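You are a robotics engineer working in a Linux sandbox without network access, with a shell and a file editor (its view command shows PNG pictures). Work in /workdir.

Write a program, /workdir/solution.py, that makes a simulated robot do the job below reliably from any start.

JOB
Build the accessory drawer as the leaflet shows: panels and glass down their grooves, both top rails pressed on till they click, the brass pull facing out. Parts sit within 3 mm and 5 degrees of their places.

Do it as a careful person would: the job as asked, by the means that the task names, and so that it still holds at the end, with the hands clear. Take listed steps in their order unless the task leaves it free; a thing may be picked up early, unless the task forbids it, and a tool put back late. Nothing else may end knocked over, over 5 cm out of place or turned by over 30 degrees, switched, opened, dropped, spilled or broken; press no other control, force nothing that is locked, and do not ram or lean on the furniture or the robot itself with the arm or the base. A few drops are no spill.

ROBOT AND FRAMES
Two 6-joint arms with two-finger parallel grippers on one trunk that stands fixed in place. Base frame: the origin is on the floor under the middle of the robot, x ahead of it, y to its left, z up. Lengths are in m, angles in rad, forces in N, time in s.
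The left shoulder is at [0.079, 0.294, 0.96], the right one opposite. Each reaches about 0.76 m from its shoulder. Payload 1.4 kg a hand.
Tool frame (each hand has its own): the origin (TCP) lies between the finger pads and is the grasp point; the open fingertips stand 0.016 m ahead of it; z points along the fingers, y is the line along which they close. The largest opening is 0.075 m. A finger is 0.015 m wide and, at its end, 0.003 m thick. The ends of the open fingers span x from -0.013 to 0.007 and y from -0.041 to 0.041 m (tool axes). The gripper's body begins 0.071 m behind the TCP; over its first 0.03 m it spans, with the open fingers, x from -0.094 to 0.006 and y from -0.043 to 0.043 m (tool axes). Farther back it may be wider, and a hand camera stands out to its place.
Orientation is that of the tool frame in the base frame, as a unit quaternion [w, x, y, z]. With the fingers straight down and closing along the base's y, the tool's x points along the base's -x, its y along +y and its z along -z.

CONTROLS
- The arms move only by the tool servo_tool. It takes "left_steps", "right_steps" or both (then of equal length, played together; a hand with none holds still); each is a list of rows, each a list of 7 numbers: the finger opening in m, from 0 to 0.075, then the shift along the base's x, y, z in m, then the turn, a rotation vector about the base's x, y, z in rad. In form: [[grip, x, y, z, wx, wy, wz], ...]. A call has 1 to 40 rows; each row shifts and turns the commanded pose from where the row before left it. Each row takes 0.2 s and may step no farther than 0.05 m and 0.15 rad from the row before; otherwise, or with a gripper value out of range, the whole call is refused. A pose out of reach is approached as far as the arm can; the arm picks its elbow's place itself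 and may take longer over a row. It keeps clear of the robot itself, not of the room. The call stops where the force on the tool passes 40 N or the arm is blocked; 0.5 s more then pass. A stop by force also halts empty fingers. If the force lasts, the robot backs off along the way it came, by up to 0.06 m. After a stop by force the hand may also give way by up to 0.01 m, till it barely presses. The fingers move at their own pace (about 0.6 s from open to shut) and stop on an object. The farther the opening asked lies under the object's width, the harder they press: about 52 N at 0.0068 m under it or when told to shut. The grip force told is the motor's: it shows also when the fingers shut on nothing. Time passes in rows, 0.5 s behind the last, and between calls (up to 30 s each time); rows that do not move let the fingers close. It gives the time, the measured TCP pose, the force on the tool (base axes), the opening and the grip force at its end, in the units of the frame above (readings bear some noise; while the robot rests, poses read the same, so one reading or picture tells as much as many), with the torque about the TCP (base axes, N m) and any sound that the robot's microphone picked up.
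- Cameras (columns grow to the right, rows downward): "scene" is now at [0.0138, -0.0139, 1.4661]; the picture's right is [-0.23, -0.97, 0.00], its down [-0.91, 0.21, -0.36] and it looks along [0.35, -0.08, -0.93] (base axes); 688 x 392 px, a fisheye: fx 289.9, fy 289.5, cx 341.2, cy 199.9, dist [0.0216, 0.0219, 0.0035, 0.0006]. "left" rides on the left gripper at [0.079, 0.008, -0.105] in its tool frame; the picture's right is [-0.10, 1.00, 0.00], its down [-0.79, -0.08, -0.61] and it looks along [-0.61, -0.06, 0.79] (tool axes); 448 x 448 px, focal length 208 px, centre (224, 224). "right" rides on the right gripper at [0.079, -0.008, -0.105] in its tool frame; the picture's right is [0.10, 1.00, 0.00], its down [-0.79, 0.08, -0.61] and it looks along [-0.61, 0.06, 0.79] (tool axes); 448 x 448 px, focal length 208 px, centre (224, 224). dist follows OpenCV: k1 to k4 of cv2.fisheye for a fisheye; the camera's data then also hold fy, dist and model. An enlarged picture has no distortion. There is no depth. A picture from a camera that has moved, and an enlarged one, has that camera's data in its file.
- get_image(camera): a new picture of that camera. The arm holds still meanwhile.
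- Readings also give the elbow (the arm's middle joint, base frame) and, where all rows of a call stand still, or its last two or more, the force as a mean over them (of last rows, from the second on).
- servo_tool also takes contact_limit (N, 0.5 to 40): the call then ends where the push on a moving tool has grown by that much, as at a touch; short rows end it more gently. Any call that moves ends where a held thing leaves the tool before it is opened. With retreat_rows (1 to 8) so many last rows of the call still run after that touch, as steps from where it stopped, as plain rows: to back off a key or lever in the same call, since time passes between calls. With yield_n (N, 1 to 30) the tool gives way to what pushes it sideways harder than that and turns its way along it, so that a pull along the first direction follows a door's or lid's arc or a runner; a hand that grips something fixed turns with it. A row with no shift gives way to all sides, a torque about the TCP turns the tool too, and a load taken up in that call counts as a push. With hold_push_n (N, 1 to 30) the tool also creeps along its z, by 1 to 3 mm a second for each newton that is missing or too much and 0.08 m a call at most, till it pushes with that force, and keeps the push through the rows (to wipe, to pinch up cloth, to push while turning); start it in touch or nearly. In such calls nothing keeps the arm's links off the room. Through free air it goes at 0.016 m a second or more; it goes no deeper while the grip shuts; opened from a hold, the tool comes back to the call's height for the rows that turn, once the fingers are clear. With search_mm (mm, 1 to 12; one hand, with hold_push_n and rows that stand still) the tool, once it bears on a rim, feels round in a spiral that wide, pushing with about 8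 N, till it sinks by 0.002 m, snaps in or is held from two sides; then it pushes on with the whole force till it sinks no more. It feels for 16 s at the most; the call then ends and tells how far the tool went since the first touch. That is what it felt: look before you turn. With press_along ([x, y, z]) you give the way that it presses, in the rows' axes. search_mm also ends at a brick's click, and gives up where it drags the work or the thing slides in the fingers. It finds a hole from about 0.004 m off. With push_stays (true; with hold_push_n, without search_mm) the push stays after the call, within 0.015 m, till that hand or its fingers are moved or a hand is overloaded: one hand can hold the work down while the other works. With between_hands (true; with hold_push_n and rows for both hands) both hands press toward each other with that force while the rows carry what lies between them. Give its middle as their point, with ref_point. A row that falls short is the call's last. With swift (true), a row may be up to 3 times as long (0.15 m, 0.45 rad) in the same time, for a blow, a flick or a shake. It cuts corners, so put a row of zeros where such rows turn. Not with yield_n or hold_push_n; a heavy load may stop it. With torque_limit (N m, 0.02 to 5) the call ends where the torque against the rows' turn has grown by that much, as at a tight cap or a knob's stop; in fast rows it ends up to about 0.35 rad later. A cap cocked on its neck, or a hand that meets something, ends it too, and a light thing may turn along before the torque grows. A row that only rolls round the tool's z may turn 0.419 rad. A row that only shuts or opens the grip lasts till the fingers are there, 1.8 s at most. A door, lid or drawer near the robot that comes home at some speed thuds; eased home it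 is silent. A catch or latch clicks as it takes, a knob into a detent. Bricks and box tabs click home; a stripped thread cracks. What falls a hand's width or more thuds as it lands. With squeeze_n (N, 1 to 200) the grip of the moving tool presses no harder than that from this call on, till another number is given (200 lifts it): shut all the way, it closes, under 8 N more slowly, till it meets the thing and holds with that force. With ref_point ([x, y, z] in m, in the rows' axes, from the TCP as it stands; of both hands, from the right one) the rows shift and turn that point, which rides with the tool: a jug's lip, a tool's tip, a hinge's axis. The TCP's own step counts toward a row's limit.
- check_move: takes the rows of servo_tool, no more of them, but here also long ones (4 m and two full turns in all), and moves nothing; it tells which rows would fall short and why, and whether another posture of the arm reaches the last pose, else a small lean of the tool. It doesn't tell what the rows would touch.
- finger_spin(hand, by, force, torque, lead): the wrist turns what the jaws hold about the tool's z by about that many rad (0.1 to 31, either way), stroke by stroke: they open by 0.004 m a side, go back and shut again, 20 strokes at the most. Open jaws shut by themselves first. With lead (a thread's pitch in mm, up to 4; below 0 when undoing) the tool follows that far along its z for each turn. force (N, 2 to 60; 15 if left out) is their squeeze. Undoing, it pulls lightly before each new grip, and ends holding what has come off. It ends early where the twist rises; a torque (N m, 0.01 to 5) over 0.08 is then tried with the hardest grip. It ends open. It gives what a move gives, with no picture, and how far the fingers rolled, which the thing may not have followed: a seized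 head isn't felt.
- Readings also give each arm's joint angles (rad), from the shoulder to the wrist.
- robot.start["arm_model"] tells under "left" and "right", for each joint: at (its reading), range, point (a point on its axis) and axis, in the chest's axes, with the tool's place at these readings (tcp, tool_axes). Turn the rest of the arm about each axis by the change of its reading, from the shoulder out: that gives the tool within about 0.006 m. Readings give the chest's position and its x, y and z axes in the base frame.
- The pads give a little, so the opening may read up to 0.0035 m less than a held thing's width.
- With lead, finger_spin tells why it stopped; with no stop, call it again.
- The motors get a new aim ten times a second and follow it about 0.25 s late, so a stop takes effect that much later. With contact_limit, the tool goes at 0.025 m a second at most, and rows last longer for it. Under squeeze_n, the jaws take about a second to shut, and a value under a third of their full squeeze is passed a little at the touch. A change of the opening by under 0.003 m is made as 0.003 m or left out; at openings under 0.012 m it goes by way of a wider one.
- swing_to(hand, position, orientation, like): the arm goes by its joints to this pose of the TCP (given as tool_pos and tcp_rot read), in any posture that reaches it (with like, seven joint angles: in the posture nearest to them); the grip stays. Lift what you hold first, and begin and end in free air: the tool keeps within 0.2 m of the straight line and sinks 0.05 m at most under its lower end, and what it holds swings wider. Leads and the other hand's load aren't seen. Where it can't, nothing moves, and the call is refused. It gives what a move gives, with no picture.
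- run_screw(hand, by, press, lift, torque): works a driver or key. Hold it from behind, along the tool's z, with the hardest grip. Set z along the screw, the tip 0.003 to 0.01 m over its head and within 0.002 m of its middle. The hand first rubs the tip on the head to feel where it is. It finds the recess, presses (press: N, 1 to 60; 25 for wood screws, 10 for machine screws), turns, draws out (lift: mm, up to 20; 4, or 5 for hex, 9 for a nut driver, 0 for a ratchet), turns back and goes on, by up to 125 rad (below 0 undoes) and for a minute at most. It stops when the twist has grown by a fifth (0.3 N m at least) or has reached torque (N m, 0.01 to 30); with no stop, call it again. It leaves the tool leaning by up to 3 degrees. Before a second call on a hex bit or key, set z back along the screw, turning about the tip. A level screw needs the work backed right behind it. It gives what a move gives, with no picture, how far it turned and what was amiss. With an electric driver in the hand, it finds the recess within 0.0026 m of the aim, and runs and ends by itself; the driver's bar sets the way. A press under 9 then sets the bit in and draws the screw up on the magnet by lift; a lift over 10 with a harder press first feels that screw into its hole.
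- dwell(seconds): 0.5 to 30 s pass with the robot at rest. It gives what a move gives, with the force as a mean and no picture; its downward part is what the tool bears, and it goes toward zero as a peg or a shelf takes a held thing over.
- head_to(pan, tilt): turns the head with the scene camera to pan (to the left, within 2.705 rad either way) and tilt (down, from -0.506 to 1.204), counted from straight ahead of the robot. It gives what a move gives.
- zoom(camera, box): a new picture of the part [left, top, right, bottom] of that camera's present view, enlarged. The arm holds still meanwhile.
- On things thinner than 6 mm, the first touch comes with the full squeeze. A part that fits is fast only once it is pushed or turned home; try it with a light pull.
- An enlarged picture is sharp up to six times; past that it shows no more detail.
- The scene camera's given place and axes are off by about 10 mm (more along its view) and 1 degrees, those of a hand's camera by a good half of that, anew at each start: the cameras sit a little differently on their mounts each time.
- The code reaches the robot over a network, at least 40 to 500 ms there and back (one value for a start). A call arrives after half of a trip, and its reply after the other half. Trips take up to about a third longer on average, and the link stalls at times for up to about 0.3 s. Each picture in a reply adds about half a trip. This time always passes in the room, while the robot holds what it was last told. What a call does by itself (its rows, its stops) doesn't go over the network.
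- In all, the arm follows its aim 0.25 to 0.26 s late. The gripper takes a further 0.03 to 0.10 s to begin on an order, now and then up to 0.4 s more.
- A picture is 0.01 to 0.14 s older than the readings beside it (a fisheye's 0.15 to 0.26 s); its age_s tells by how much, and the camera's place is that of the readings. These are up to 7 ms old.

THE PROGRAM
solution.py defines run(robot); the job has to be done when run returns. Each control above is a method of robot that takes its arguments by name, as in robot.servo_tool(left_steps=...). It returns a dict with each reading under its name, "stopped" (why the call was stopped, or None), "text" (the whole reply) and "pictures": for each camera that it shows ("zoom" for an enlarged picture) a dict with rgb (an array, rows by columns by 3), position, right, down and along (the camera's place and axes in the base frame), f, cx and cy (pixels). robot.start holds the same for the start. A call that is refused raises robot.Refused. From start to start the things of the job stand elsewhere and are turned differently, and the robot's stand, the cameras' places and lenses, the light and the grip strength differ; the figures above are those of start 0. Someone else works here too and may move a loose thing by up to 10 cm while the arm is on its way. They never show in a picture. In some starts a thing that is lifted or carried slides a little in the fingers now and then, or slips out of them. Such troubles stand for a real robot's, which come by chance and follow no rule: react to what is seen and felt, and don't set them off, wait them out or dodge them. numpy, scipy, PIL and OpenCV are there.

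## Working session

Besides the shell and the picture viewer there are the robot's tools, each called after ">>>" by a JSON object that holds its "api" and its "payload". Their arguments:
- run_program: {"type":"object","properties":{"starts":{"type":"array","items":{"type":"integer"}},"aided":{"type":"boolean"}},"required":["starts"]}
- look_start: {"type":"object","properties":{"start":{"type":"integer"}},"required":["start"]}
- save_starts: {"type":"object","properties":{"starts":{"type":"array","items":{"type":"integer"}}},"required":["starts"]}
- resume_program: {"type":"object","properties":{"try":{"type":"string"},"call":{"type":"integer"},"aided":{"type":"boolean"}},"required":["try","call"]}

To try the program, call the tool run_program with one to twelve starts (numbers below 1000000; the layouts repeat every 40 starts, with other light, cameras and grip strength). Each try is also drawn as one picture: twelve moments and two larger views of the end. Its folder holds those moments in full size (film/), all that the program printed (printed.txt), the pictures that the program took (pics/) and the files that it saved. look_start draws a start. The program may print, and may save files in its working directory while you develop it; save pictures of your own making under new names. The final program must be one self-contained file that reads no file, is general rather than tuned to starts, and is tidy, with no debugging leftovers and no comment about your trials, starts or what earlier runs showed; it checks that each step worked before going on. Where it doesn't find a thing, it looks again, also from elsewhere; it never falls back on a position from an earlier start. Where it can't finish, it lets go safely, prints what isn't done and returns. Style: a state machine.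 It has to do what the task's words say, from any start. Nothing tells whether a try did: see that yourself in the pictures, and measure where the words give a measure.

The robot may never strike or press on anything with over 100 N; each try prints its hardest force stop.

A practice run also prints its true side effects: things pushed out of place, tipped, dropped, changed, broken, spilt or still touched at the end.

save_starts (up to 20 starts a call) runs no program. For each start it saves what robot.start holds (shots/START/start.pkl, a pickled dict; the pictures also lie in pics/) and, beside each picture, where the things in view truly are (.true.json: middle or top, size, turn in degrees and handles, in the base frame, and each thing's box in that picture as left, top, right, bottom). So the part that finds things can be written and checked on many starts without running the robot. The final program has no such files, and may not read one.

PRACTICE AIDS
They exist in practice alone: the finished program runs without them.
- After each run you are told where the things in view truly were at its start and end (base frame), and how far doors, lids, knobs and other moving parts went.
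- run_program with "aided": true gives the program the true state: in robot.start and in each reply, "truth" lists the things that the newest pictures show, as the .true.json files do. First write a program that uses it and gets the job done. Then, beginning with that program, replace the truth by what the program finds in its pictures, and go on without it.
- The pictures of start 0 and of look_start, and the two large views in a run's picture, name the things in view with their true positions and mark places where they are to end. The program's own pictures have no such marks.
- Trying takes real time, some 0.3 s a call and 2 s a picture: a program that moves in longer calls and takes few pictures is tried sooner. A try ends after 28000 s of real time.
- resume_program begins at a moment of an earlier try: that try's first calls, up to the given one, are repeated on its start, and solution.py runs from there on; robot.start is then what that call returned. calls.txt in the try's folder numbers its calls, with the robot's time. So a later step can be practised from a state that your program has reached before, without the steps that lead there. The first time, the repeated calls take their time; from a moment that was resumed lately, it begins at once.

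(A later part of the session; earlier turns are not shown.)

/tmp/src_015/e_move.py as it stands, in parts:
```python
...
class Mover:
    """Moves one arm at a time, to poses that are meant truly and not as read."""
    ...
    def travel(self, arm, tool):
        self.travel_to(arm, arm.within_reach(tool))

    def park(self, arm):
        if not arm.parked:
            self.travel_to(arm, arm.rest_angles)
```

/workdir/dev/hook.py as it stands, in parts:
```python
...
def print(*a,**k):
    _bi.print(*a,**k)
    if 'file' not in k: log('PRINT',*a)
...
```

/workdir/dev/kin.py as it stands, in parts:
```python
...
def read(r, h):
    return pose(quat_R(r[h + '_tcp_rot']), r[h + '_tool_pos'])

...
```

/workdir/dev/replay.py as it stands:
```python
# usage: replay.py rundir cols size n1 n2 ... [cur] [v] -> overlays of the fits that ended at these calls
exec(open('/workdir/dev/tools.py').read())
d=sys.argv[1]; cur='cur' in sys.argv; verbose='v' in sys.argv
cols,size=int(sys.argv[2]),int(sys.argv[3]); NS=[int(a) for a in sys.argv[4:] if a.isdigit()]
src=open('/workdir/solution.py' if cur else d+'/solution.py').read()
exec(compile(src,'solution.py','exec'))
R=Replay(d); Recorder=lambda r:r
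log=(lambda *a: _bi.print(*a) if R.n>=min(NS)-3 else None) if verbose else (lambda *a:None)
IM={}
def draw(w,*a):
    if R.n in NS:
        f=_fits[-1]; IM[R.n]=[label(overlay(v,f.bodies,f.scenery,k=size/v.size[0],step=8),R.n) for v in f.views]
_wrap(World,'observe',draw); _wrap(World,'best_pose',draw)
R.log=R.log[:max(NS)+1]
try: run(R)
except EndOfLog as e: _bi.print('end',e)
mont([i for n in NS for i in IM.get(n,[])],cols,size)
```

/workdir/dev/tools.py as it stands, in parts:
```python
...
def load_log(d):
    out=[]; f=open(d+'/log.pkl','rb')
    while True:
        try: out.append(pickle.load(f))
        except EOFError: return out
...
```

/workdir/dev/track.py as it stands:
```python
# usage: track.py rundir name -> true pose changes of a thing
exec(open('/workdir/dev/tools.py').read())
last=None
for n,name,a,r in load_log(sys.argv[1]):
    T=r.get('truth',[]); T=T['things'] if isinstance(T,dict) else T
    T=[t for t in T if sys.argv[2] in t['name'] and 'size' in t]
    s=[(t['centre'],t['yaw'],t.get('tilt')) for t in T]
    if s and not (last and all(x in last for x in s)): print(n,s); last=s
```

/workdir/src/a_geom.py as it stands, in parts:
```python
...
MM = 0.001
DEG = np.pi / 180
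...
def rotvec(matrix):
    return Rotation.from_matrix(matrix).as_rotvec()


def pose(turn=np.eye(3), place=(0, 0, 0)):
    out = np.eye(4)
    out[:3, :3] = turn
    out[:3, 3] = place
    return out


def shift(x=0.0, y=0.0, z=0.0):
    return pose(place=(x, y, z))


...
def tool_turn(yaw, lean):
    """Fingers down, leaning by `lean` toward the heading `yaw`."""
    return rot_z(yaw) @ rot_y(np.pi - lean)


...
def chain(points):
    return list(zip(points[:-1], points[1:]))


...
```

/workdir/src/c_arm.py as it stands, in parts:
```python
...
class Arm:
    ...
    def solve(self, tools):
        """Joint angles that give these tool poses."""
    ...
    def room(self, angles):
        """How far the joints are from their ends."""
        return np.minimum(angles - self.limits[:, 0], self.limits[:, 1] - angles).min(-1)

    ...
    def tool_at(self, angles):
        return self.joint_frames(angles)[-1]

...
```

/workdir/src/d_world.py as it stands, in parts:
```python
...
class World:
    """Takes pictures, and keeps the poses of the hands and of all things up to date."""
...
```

```bash
cd /workdir && for s in 3 8 9; do echo --$s; sed -n '/TASK brass/,/PRINT/p' runs/016_start$s/dbg.txt | head -$([ $s = 9 ] && echo 34 || echo 11) | cut -c1-140; python3 dev/track.py runs/016_start$s pull | head -4; done; grep -B7 -A12 'PRINT approach' runs/016_start3/dbg.txt | cut -c1-140; grep -B5 -A9 'PRINT lift' runs/016_start9/dbg.txt | cut -c1-120
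```

```text
--3
TASK brass pull right to drawer floor take (0.0 -0.0 15.0 | y-0.0 p0.0 r180.0) goal (0.0 -105.9 75.8 | y0.0 p0.0 r0.0) ()
314 398s APPROACH
   316 obs r[1.2 -1.9 -1.4|10.9 3.0 0.4] M 94
   317 best brass pull 0.86 (275.7 -209.1 749.9 | y-47.1 p1.8 r18.0)
317 407s DESCEND
   319 obs r[0.9 -1.9 -1.6|10.8 2.9 0.6] M 94 T 84 d[0.6 0.6 0.0|0.3 0.1 0.1]
   321 obs r[0.7 -2.0 -1.6|10.9 2.8 0.7] M 96 T 82 d[0.2 0.3 -0.0|-0.0 0.0 -0.1]
   323 obs r[0.5 -2.1 -1.6|11.0 2.5 0.8] M 97 T 81 d[0.1 0.2 0.1|-0.1 -0.0 -0.2]
   325 obs r[0.3 -2.2 -1.6|11.1 2.4 0.9] M 96 T 76 d[0.0 0.2 0.0|-0.1 -0.0 -0.2]
   327 obs r[0.2 -2.2 -1.6|11.2 2.3 0.9] M 97 T 79 d[0.0 0.2 0.0|-0.0 -0.1 -0.1]
PRINT descend: the fingers do not get round the brass pull
0 [([0.269, -0.2, 0.756], -47.0, 16)]
348 [([0.273, -0.198, 0.757], -47.0, 7)]
349 [([0.268, -0.201, 0.788], -48.0, 6)]
353 [([0.322, -0.136, 0.87], -92.0, 6)]
--8
TASK brass pull right to board take (0.0 3.5 12.9 | y90.0 p27.0 r180.0) goal (230.0 -45.0 8.3 | y90.0 p0.0 r16.0) ()
356 409s APPROACH
   358 obs r[0.4 0.2 2.3|9.9 -2.6 1.6] M 79
   359 best brass pull 0.93 (259.0 158.6 756.7 | y-168.1 p0.1 r10.7)
359 419s DESCEND
   361 obs r[0.2 -0.1 2.5|10.9 -5.2 -0.1] M 94 T 90 d[-1.2 -0.4 -0.2|-2.4 0.2 -0.4]
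   363 obs r[0.0 -0.1 2.5|11.2 -5.4 -0.9] M 92 T 90 d[-0.3 -0.2 -0.1|-0.2 -0.0 -0.1]
   365 obs r[0.1 -0.3 2.8|12.0 -5.2 -1.2] M 92 T 86 d[5.7 -0.2 0.2|0.1 -0.5 0.1]
   367 obs r[0.0 -0.4 2.9|12.9 -7.0 0.2] M 91 T 89 d[1.0 -0.1 0.1|0.1 -0.1 0.1]
   369 obs r[-0.0 -0.4 2.9|12.7 -7.1 0.5] M 94 T 94 d[0.4 -0.0 0.1|0.1 0.1 0.1]
369 430s GRASP
0 [([0.251, 0.167, 0.756], -168.0, 16)]
370 [([0.251, 0.167, 0.756], -168.0, 17)]
371 [([0.25, 0.164, 0.782], -168.0, 17)]
375 [([0.351, -0.239, 0.984], 13.0, 17)]
--9
TASK brass pull right to board take (-0.0 -3.5 16.0 | y-90.0 p1.0 r-180.0) goal (260.0 -75.0 8.3 | y30.0 p0.0 r16.0) ()
345 531s APPROACH
   347 obs r[0.8 -1.4 -0.1|-0.8 -6.7 3.0] M 78
   348 best brass pull 0.86 (241.3 97.4 754.8 | y18.8 p0.7 r13.6)
348 543s DESCEND
   350 obsn r[1.2 -1.4 -0.3|-0.6 -6.9 3.5] M 90 T 69 d[0.0 0.0 -0.1|0.4 0.2 0.1]
   352 obsn r[1.3 -1.5 -0.4|-0.2 -7.4 3.7] M 89 T 00 d[0.0 0.0 0.0|0.0 0.0 0.0]
PRINT descend: the brass pull has moved
TASK brass pull left to drawer floor take (0.0 7.2 12.1 | y90.0 p41.0 r180.0) goal (0.0 -105.9 75.8 | y0.0 p0.0 r0.0) ()
360 564s APPROACH
   362 obs l[0.8 3.3 2.4|4.1 17.7 2.7] M 74
   363 best brass pull 0.91 (244.0 96.1 756.0 | y17.8 p-0.0 r17.9)
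363 575s DESCEND
   365 obsW l[1.8 2.9 2.6|5.2 19.2 3.1] M 75 T 92 d[-0.6 0.2 -0.2|0.2 -0.2 -0.3]
   367 obs l[1.9 2.8 2.6|5.1 19.3 3.1] M 77 T 91 d[-0.0 0.1 -0.2|-0.0 -0.1 -0.0]
   369 obs l[2.0 2.8 2.6|5.1 19.3 3.2] M 78 T 93 d[-0.1 0.1 -0.1|-0.0 -0.1 -0.0]
   371 obs l[2.0 2.8 2.6|5.2 19.4 3.2] M 77 T 91 d[-0.1 0.1 -0.1|-0.0 -0.1 -0.0]
   373 obs l[2.0 2.8 2.6|5.2 19.4 3.2] M 78 T 92 d[0.0 0.0 -0.1|-0.0 -0.0 -0.0]
PRINT descend: the fingers do not get round the brass pull
TASK brass pull left to drawer floor take (0.0 7.2 12.1 | y90.0 p41.0 r180.0) goal (0.0 -105.9 75.8 | y0.0 p0.0 r0.0) ()
381 601s APPROACH
   383 obsn l[0.8 3.3 2.3|4.8 18.9 2.5] M 72
   384 best brass pull 0.92 (243.8 95.6 755.9 | y16.7 p1.1 r17.6)
384 612s DESCEND
   386 obsW l[1.9 2.9 2.5|5.2 19.8 2.5] M 77 T 92 d[-0.4 -0.0 0.3|0.4 -0.1 -0.4]
   388 obs l[1.9 2.9 2.5|5.2 19.9 2.5] M 78 T 89 d[-0.0 -0.0 0.2|0.0 -0.0 -0.0]
   390 obs l[2.0 2.9 2.5|5.2 19.9 2.5] M 78 T 90 d[-0.0 -0.0 0.1|0.0 -0.0 -0.0]
   392 obs l[2.0 2.8 2.6|5.0 19.4 2.4] M 77 T 92 d[-0.2 -0.0 -0.0|-0.0 0.0 0.0]
   394 obs l[1.8 2.7 2.9|4.9 19.3 2.7] M 82 T 92 d[-0.4 -0.3 -0.2|-0.4 -0.3 0.4]
PRINT descend: the fingers do not get round the brass pull
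TASK brass pull right to board take (-0.0 -3.5 16.0 | y-90.0 p1.0 r-180.0) goal (260.0 -75.0 8.3 | y30.0 p0.0 r16.0) ()
402 637s APPROACH
   404 obs r[0.7 -1.3 -0.2|-1.1 -6.4 3.3] M 79
   405 best brass pull 0.92 (240.4 98.9 753.0 | y18.2 p0.3 r15.6)
0 [([0.233, 0.098, 0.756], 18.0, 16)]
33 [([0.232, 0.098, 0.756], 18.0, 16)]
   259 best drawer floor 0.91 (431.5 -151.7 748.0 | y-90.2 p0.0 r0.0)
   259 best second top rail 0.95 (428.1 274.8 757.3 | y34.1 p4.1 r1.1)
   259 best brass pull 0.79 (276.7 -211.9 754.9 | y-46.5 p1.5 r13.6)
259 319s PLAN
TASK second top rail left to drawer floor take (-3.9 0.0 12.8 | y180.0 p14.0 r180.0) goal (-139.0 0.0 94.0 | y90.0 p0.0 r0.0) ()
259 319s APPROACH
   261 obsn l[-2.1 1.7 0.7|5.7 -8.7 -1.7] M 81 T 07 d[-0.1 0.1 -0.0|-0.1 0.4 -0.1]
PRINT approach: the second top rail is not where it was seen
261 325s RECOVER
   grip 0.0367
263 329s LOOK_ROUND
   267 best drawer floor 0.90 (431.5 -151.8 748.0 | y-90.2 p0.0 r0.0)
   267 best second top rail 0.09 (427.2 275.7 757.0 | y34.2 p4.2 r0.3)
   268 best second top rail 0.96 (440.6 369.6 750.0 | y28.5 p0.2 r-0.1)
   268 best brass pull 0.80 (276.8 -212.0 754.7 | y-46.6 p1.6 r13.6)
268 333s PLAN
TASK second top rail left to drawer floor take (-3.9 0.0 12.8 | y180.0 p14.0 r180.0) goal (-139.0 0.0 94.0 | y90.0 p0.0 r0.0) ()
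268 333s APPROACH
   270 obs l[-1.1 2.4 0.4|7.3 -11.6 -2.3] M 92 T 96 d[1.3 -0.5 0.1|0.7 2.4 -1.8]
270 340s DESCEND
   287 obs r[-3.1 -1.5 0.6|-7.0 7.8 -2.2] M 89 T 97 d[0.8 0.1 -0.0|0.0 -0.2 -0.1]
   289 obs r[-3.0 -1.4 0.6|-6.6 7.6 -1.6] M 85 T 94 d[0.4 0.2 -0.0|0.1 0.0 -0.5]
289 447s GRASP
   grip 0.0212
290 449s LIFT
PRINT lift: the right arm was stopped: stopped in row 6 (right hand): the held thing left the tool; the commanded pose i
291 450s RECOVER
   grip 0.0
   grip 0.037
294 455s LOOK_ROUND
   298 best drawer floor 0.78 (328.2 -107.8 748.0 | y70.4 p-0.0 r-0.0)
   298 best second top rail 0.36 (383.8 -515.9 789.5 | y93.8 p-0.4 r8.2)
   299 best second top rail 0.97 (379.8 -515.7 754.3 | y93.5 p0.1 r0.0)
   299 best brass pull 0.52 (242.4 96.4 756.0 | y18.2 p1.4 r11.5)
   300 best brass pull 0.71 (242.0 96.3 756.0 | y18.1 p2.4 r11.3)
```

```bash
cd /workdir && cat > dev/calls.py <<'E'
# usage: calls.py rundir first last -> servo calls and replies in brief
exec(open('/workdir/dev/tools.py').read())
for n,name,a,r in load_log(sys.argv[1])[int(sys.argv[2]):int(sys.argv[3])+1]:
    if name!='servo_tool': continue
    h='left' if 'left_steps' in a else 'right'; rows=np.array(a[h+'_steps'])
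    extra=[l for l in r['text'].split('\n') if not l.startswith(('left_','right_','chest','head','time_s'))]
    print(n,h[0],len(rows),(rows[:,1:4].sum(0)/MM).round(1),'->',np.array(r[h+'_tool_pos'])*1000,'F',r[h+'_contact_force'],'o',r[h+'_opening'],np.array(r[h+'_joint angles']).round(2),' '.join(extra)[:160])
E
python3 dev/calls.py runs/016_start9 349 373; python3 dev/replay.py runs/016_start9 4 340 350 352 365 373 >/dev/null
```

```text
349 r 6 [  0.9   1.  -30.5] -> [238.6  86.9 795.2] F [-0.3, -0.3, -0.2] o 0.0628 [ 1.14  0.74  0.    1.53  0.72  1.4  -0.74] right joints allow a turn about the tool's z of: [2.967, 0.0]
351 r 5 [ -0.6   0.8 -21.1] -> [239.7  89.5 788.6] F [-0.3, 0.0, 1.3] o 0.0628 [ 1.14  0.76  0.    1.54  0.69  1.39 -0.74] right hand out of reach, approached as far as the arm can: row 3 (row 3: the arm would meet the robot's body; short by 0.005 m and 0.0 rad) right joints allow a
353 r 5 [ 2.7  1.1 13.5] -> [240.1  86.5 792.9] F [0.0, -0.2, -1.5] o 0.0628 [ 1.13  0.76  0.    1.52  0.73  1.39 -0.75] right joints allow a turn about the tool's z of: [2.967, -0.175]
354 r 2 [0. 0. 0.] -> [240.1  86.5 792.9] F [-0.9, 0.8, -1.4] o 0.0628 [ 1.13  0.76  0.    1.52  0.73  1.39 -0.75] right joints allow a turn about the tool's z of: [2.967, -0.175]
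355 r 8 [ 0.4 -0.5 54.9] -> [241.5  85.9 849.6] F [0.0, 0.1, -2.0] o 0.0628 [ 1.13  0.67  0.    1.43  0.91  1.39 -0.76] right joints allow a turn about the tool's z of: [2.967, -1.222]
356 r 31 [-104.4 -617.6  140.1] -> [ 138.4 -530.4  991.6] F [-2.2, 3.4, -2.9] o 0.0628 [-1.24 -0.35  0.    2.09  0.96  1.58  0.  ] right joints allow a turn about the tool's z of: [2.094, -2.269]
361 l 24 [  90.3 -438.4 -161.5] -> [226.6  93.  827.9] F [1.8, -0.6, 0.6] o 0.063 [ 0.79 -0.09  0.    2.62  0.11  1.31 -0.34] left joints allow a turn about the tool's z of: [0.524, -2.618]
364 l 6 [  0.6  -2.9 -29.8] -> [226.6  91.2 813.7] F [-0.3, -0.5, 1.5] o 0.063 [ 0.82 -0.02  0.    2.62  0.07  1.35 -0.34] left hand out of reach, approached as far as the arm can: row 4 (row 4: the arm would meet the robot's body; short by 0.008 m and 0.035 rad) left joints allow a
366 l 7 [ -0.3  -2.2 -38.3] -> [226.6  91.2 813.7] F [-0.3, 0.5, 0.5] o 0.063 [ 0.82 -0.02  0.    2.62  0.07  1.35 -0.34] left hand out of reach, approached as far as the arm can: row 2 (row 2: the arm would meet the robot's body; short by 0.005 m and 0.017 rad) left joints allow a
368 l 7 [ -0.3  -2.3 -39.4] -> [226.6  91.2 813.7] F [-0.9, 0.3, 1.5] o 0.063 [ 0.82 -0.02  0.    2.62  0.07  1.35 -0.34] left hand out of reach, approached as far as the arm can: row 2 (row 2: the arm would meet the robot's body; short by 0.005 m and 0.0 rad) left joints allow a t
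370 l 7 [ -0.3  -2.3 -39.4] -> [226.6  91.2 813.7] F [-0.3, 1.3, 0.1] o 0.063 [ 0.82 -0.02  0.    2.62  0.07  1.35 -0.34] left hand out of reach, approached as far as the arm can: row 2 (row 2: the arm would meet the robot's body; short by 0.005 m and 0.0 rad) left joints allow a t
372 l 7 [ -0.3  -2.4 -39.4] -> [226.6  91.2 813.7] F [-0.4, 0.8, -0.2] o 0.063 [ 0.82 -0.02  0.    2.62  0.07  1.35 -0.34] left hand out of reach, approached as far as the arm can: row 2 (row 2: the arm would meet the robot's body; short by 0.006 m and 0.0 rad) left joints allow a t
```

View /tmp/a.png

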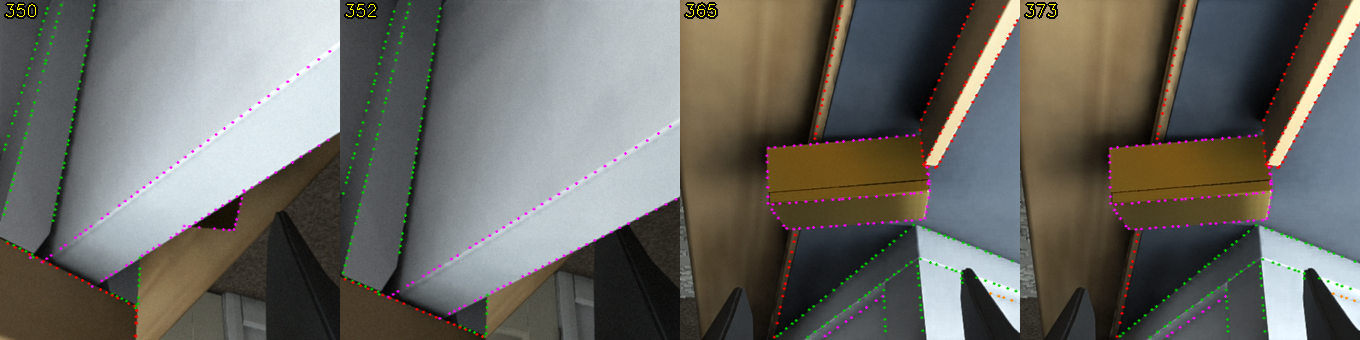

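```bash
cd /workdir && cat > dev/e8.py <<'E'
def run(robot):
    import re
    w=World(robot); m=Mover(w); rng=np.random.default_rng(0); out=[]
    for arm in w.arms: m.park(arm)
    for arm in w.arms:
        m.travel(arm,pose(tool_turn(0,0),(0.38,0.15*arm.side,1.0)))
        n=0
        while n<260:
            R=tool_turn(rng.uniform(-np.pi,np.pi),rng.uniform(-28,49)*DEG); y=arm.side*rng.uniform(-0.25,0.5); z=rng.choice([0.765,0.765,0.8,0.84,0.9])
            A=pose(R,(0.34,y,z)); B=pose(R,(0.2,y,z))
            if arm.room(arm.solve(A))<0.1 or arm.room(arm.solve(pose(R,(0.25,y,z))))<0.05: continue
            n+=1
            a1=arm.solve(A); fr=[arm.tool]+[arm.tool_at(arm.angles+(a1-arm.angles)*k/6) for k in range(1,7)]+[shift(x=-0.005*k)@A for k in range(1,34)]
            g=float(rng.choice([0.03,0.063]))
            rows=[[g,*map(float,(b-a)[:3,3]),*map(float,rotvec(b[:3,:3]@a[:3,:3].T))] for a,b in chain(fr)]
            try: r=robot.check_move(**{arm.name+'_steps':rows})
            except robot.Refused as e: print(e); continue
            out.append((arm.name,fr,g,{k:v for k,v in r.items() if k!='pictures'}))
        m.park(arm)
    _pk.dump(out,open('self.pkl','wb')); print(len(out),out[0][3].keys(),out[0][3]['text'][:600])
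E
dev/mk dev/e8.py
```

```text
(no output)
```

>>> {"api": "run_program", "payload": {"starts": [9], "aided": true}}

```text
start 9: the program ran to its end; ended at 146 s after 526 calls; force stops 0; side effects: none; picture: runs/017_start9/film.png
truly, at the start (base frame, m): drawer floor middle [0.41, -0.123, 0.796], turned 79.0 degrees; side panel middle [0.419, 0.111, 0.784], turned -91.0 degrees; side panel middle [0.419, 0.176, 0.784], turned -91.0 degrees; back panel middle [0.384, -0.384, 0.784], turned -1.0 degrees; glass pane middle [0.385, -0.319, 0.784], turned -1.0 degrees; brass pull middle [0.233, 0.098, 0.756], turned 18.0 degrees; top rail middle [0.404, 0.339, 0.755], turned 38.0 degrees; top rail middle [0.371, -0.514, 0.754], turned -176.0 degrees; grey work board middle [0.387, -0.104, 0.752], turned -91.0 degrees
truly, at the end (base frame, m): drawer floor middle [0.41, -0.123, 0.796], turned 79.0 degrees; side panel middle [0.419, 0.111, 0.784], turned -91.0 degrees; side panel middle [0.419, 0.176, 0.784], turned -91.0 degrees; back panel middle [0.384, -0.384, 0.784], turned -1.0 degrees; glass pane middle [0.385, -0.319, 0.784], turned -1.0 degrees; brass pull middle [0.233, 0.098, 0.756], turned 18.0 degrees; top rail middle [0.404, 0.339, 0.755], turned 38.0 degrees; top rail middle [0.371, -0.514, 0.754], turned -176.0 degrees
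520 dict_keys(['stopped', 'text', 'left hand would fall short', 'truth']) left hand would fall short: row 31, 32, 33, 34, 35, 36, 37, 38, 39 (row 31: the arm would meet the robot's body; short by 0.005 m and 0.0 rad; no clear posture reaches the last pose from here; it does with the tool turned by [-0.209, -0.157, -0.035] rad about the base axes)
```

```bash
cd /workdir && ls && wc -l src/*.py
```

```text
dev
pics
runs
shots
solution.py
src
start0
  341 src/a_geom.py
  382 src/b_vision.py
  177 src/c_arm.py
  364 src/d_world.py
  109 src/e_move.py
  273 src/f_plan.py
  259 src/g_job.py
 1905 total
```

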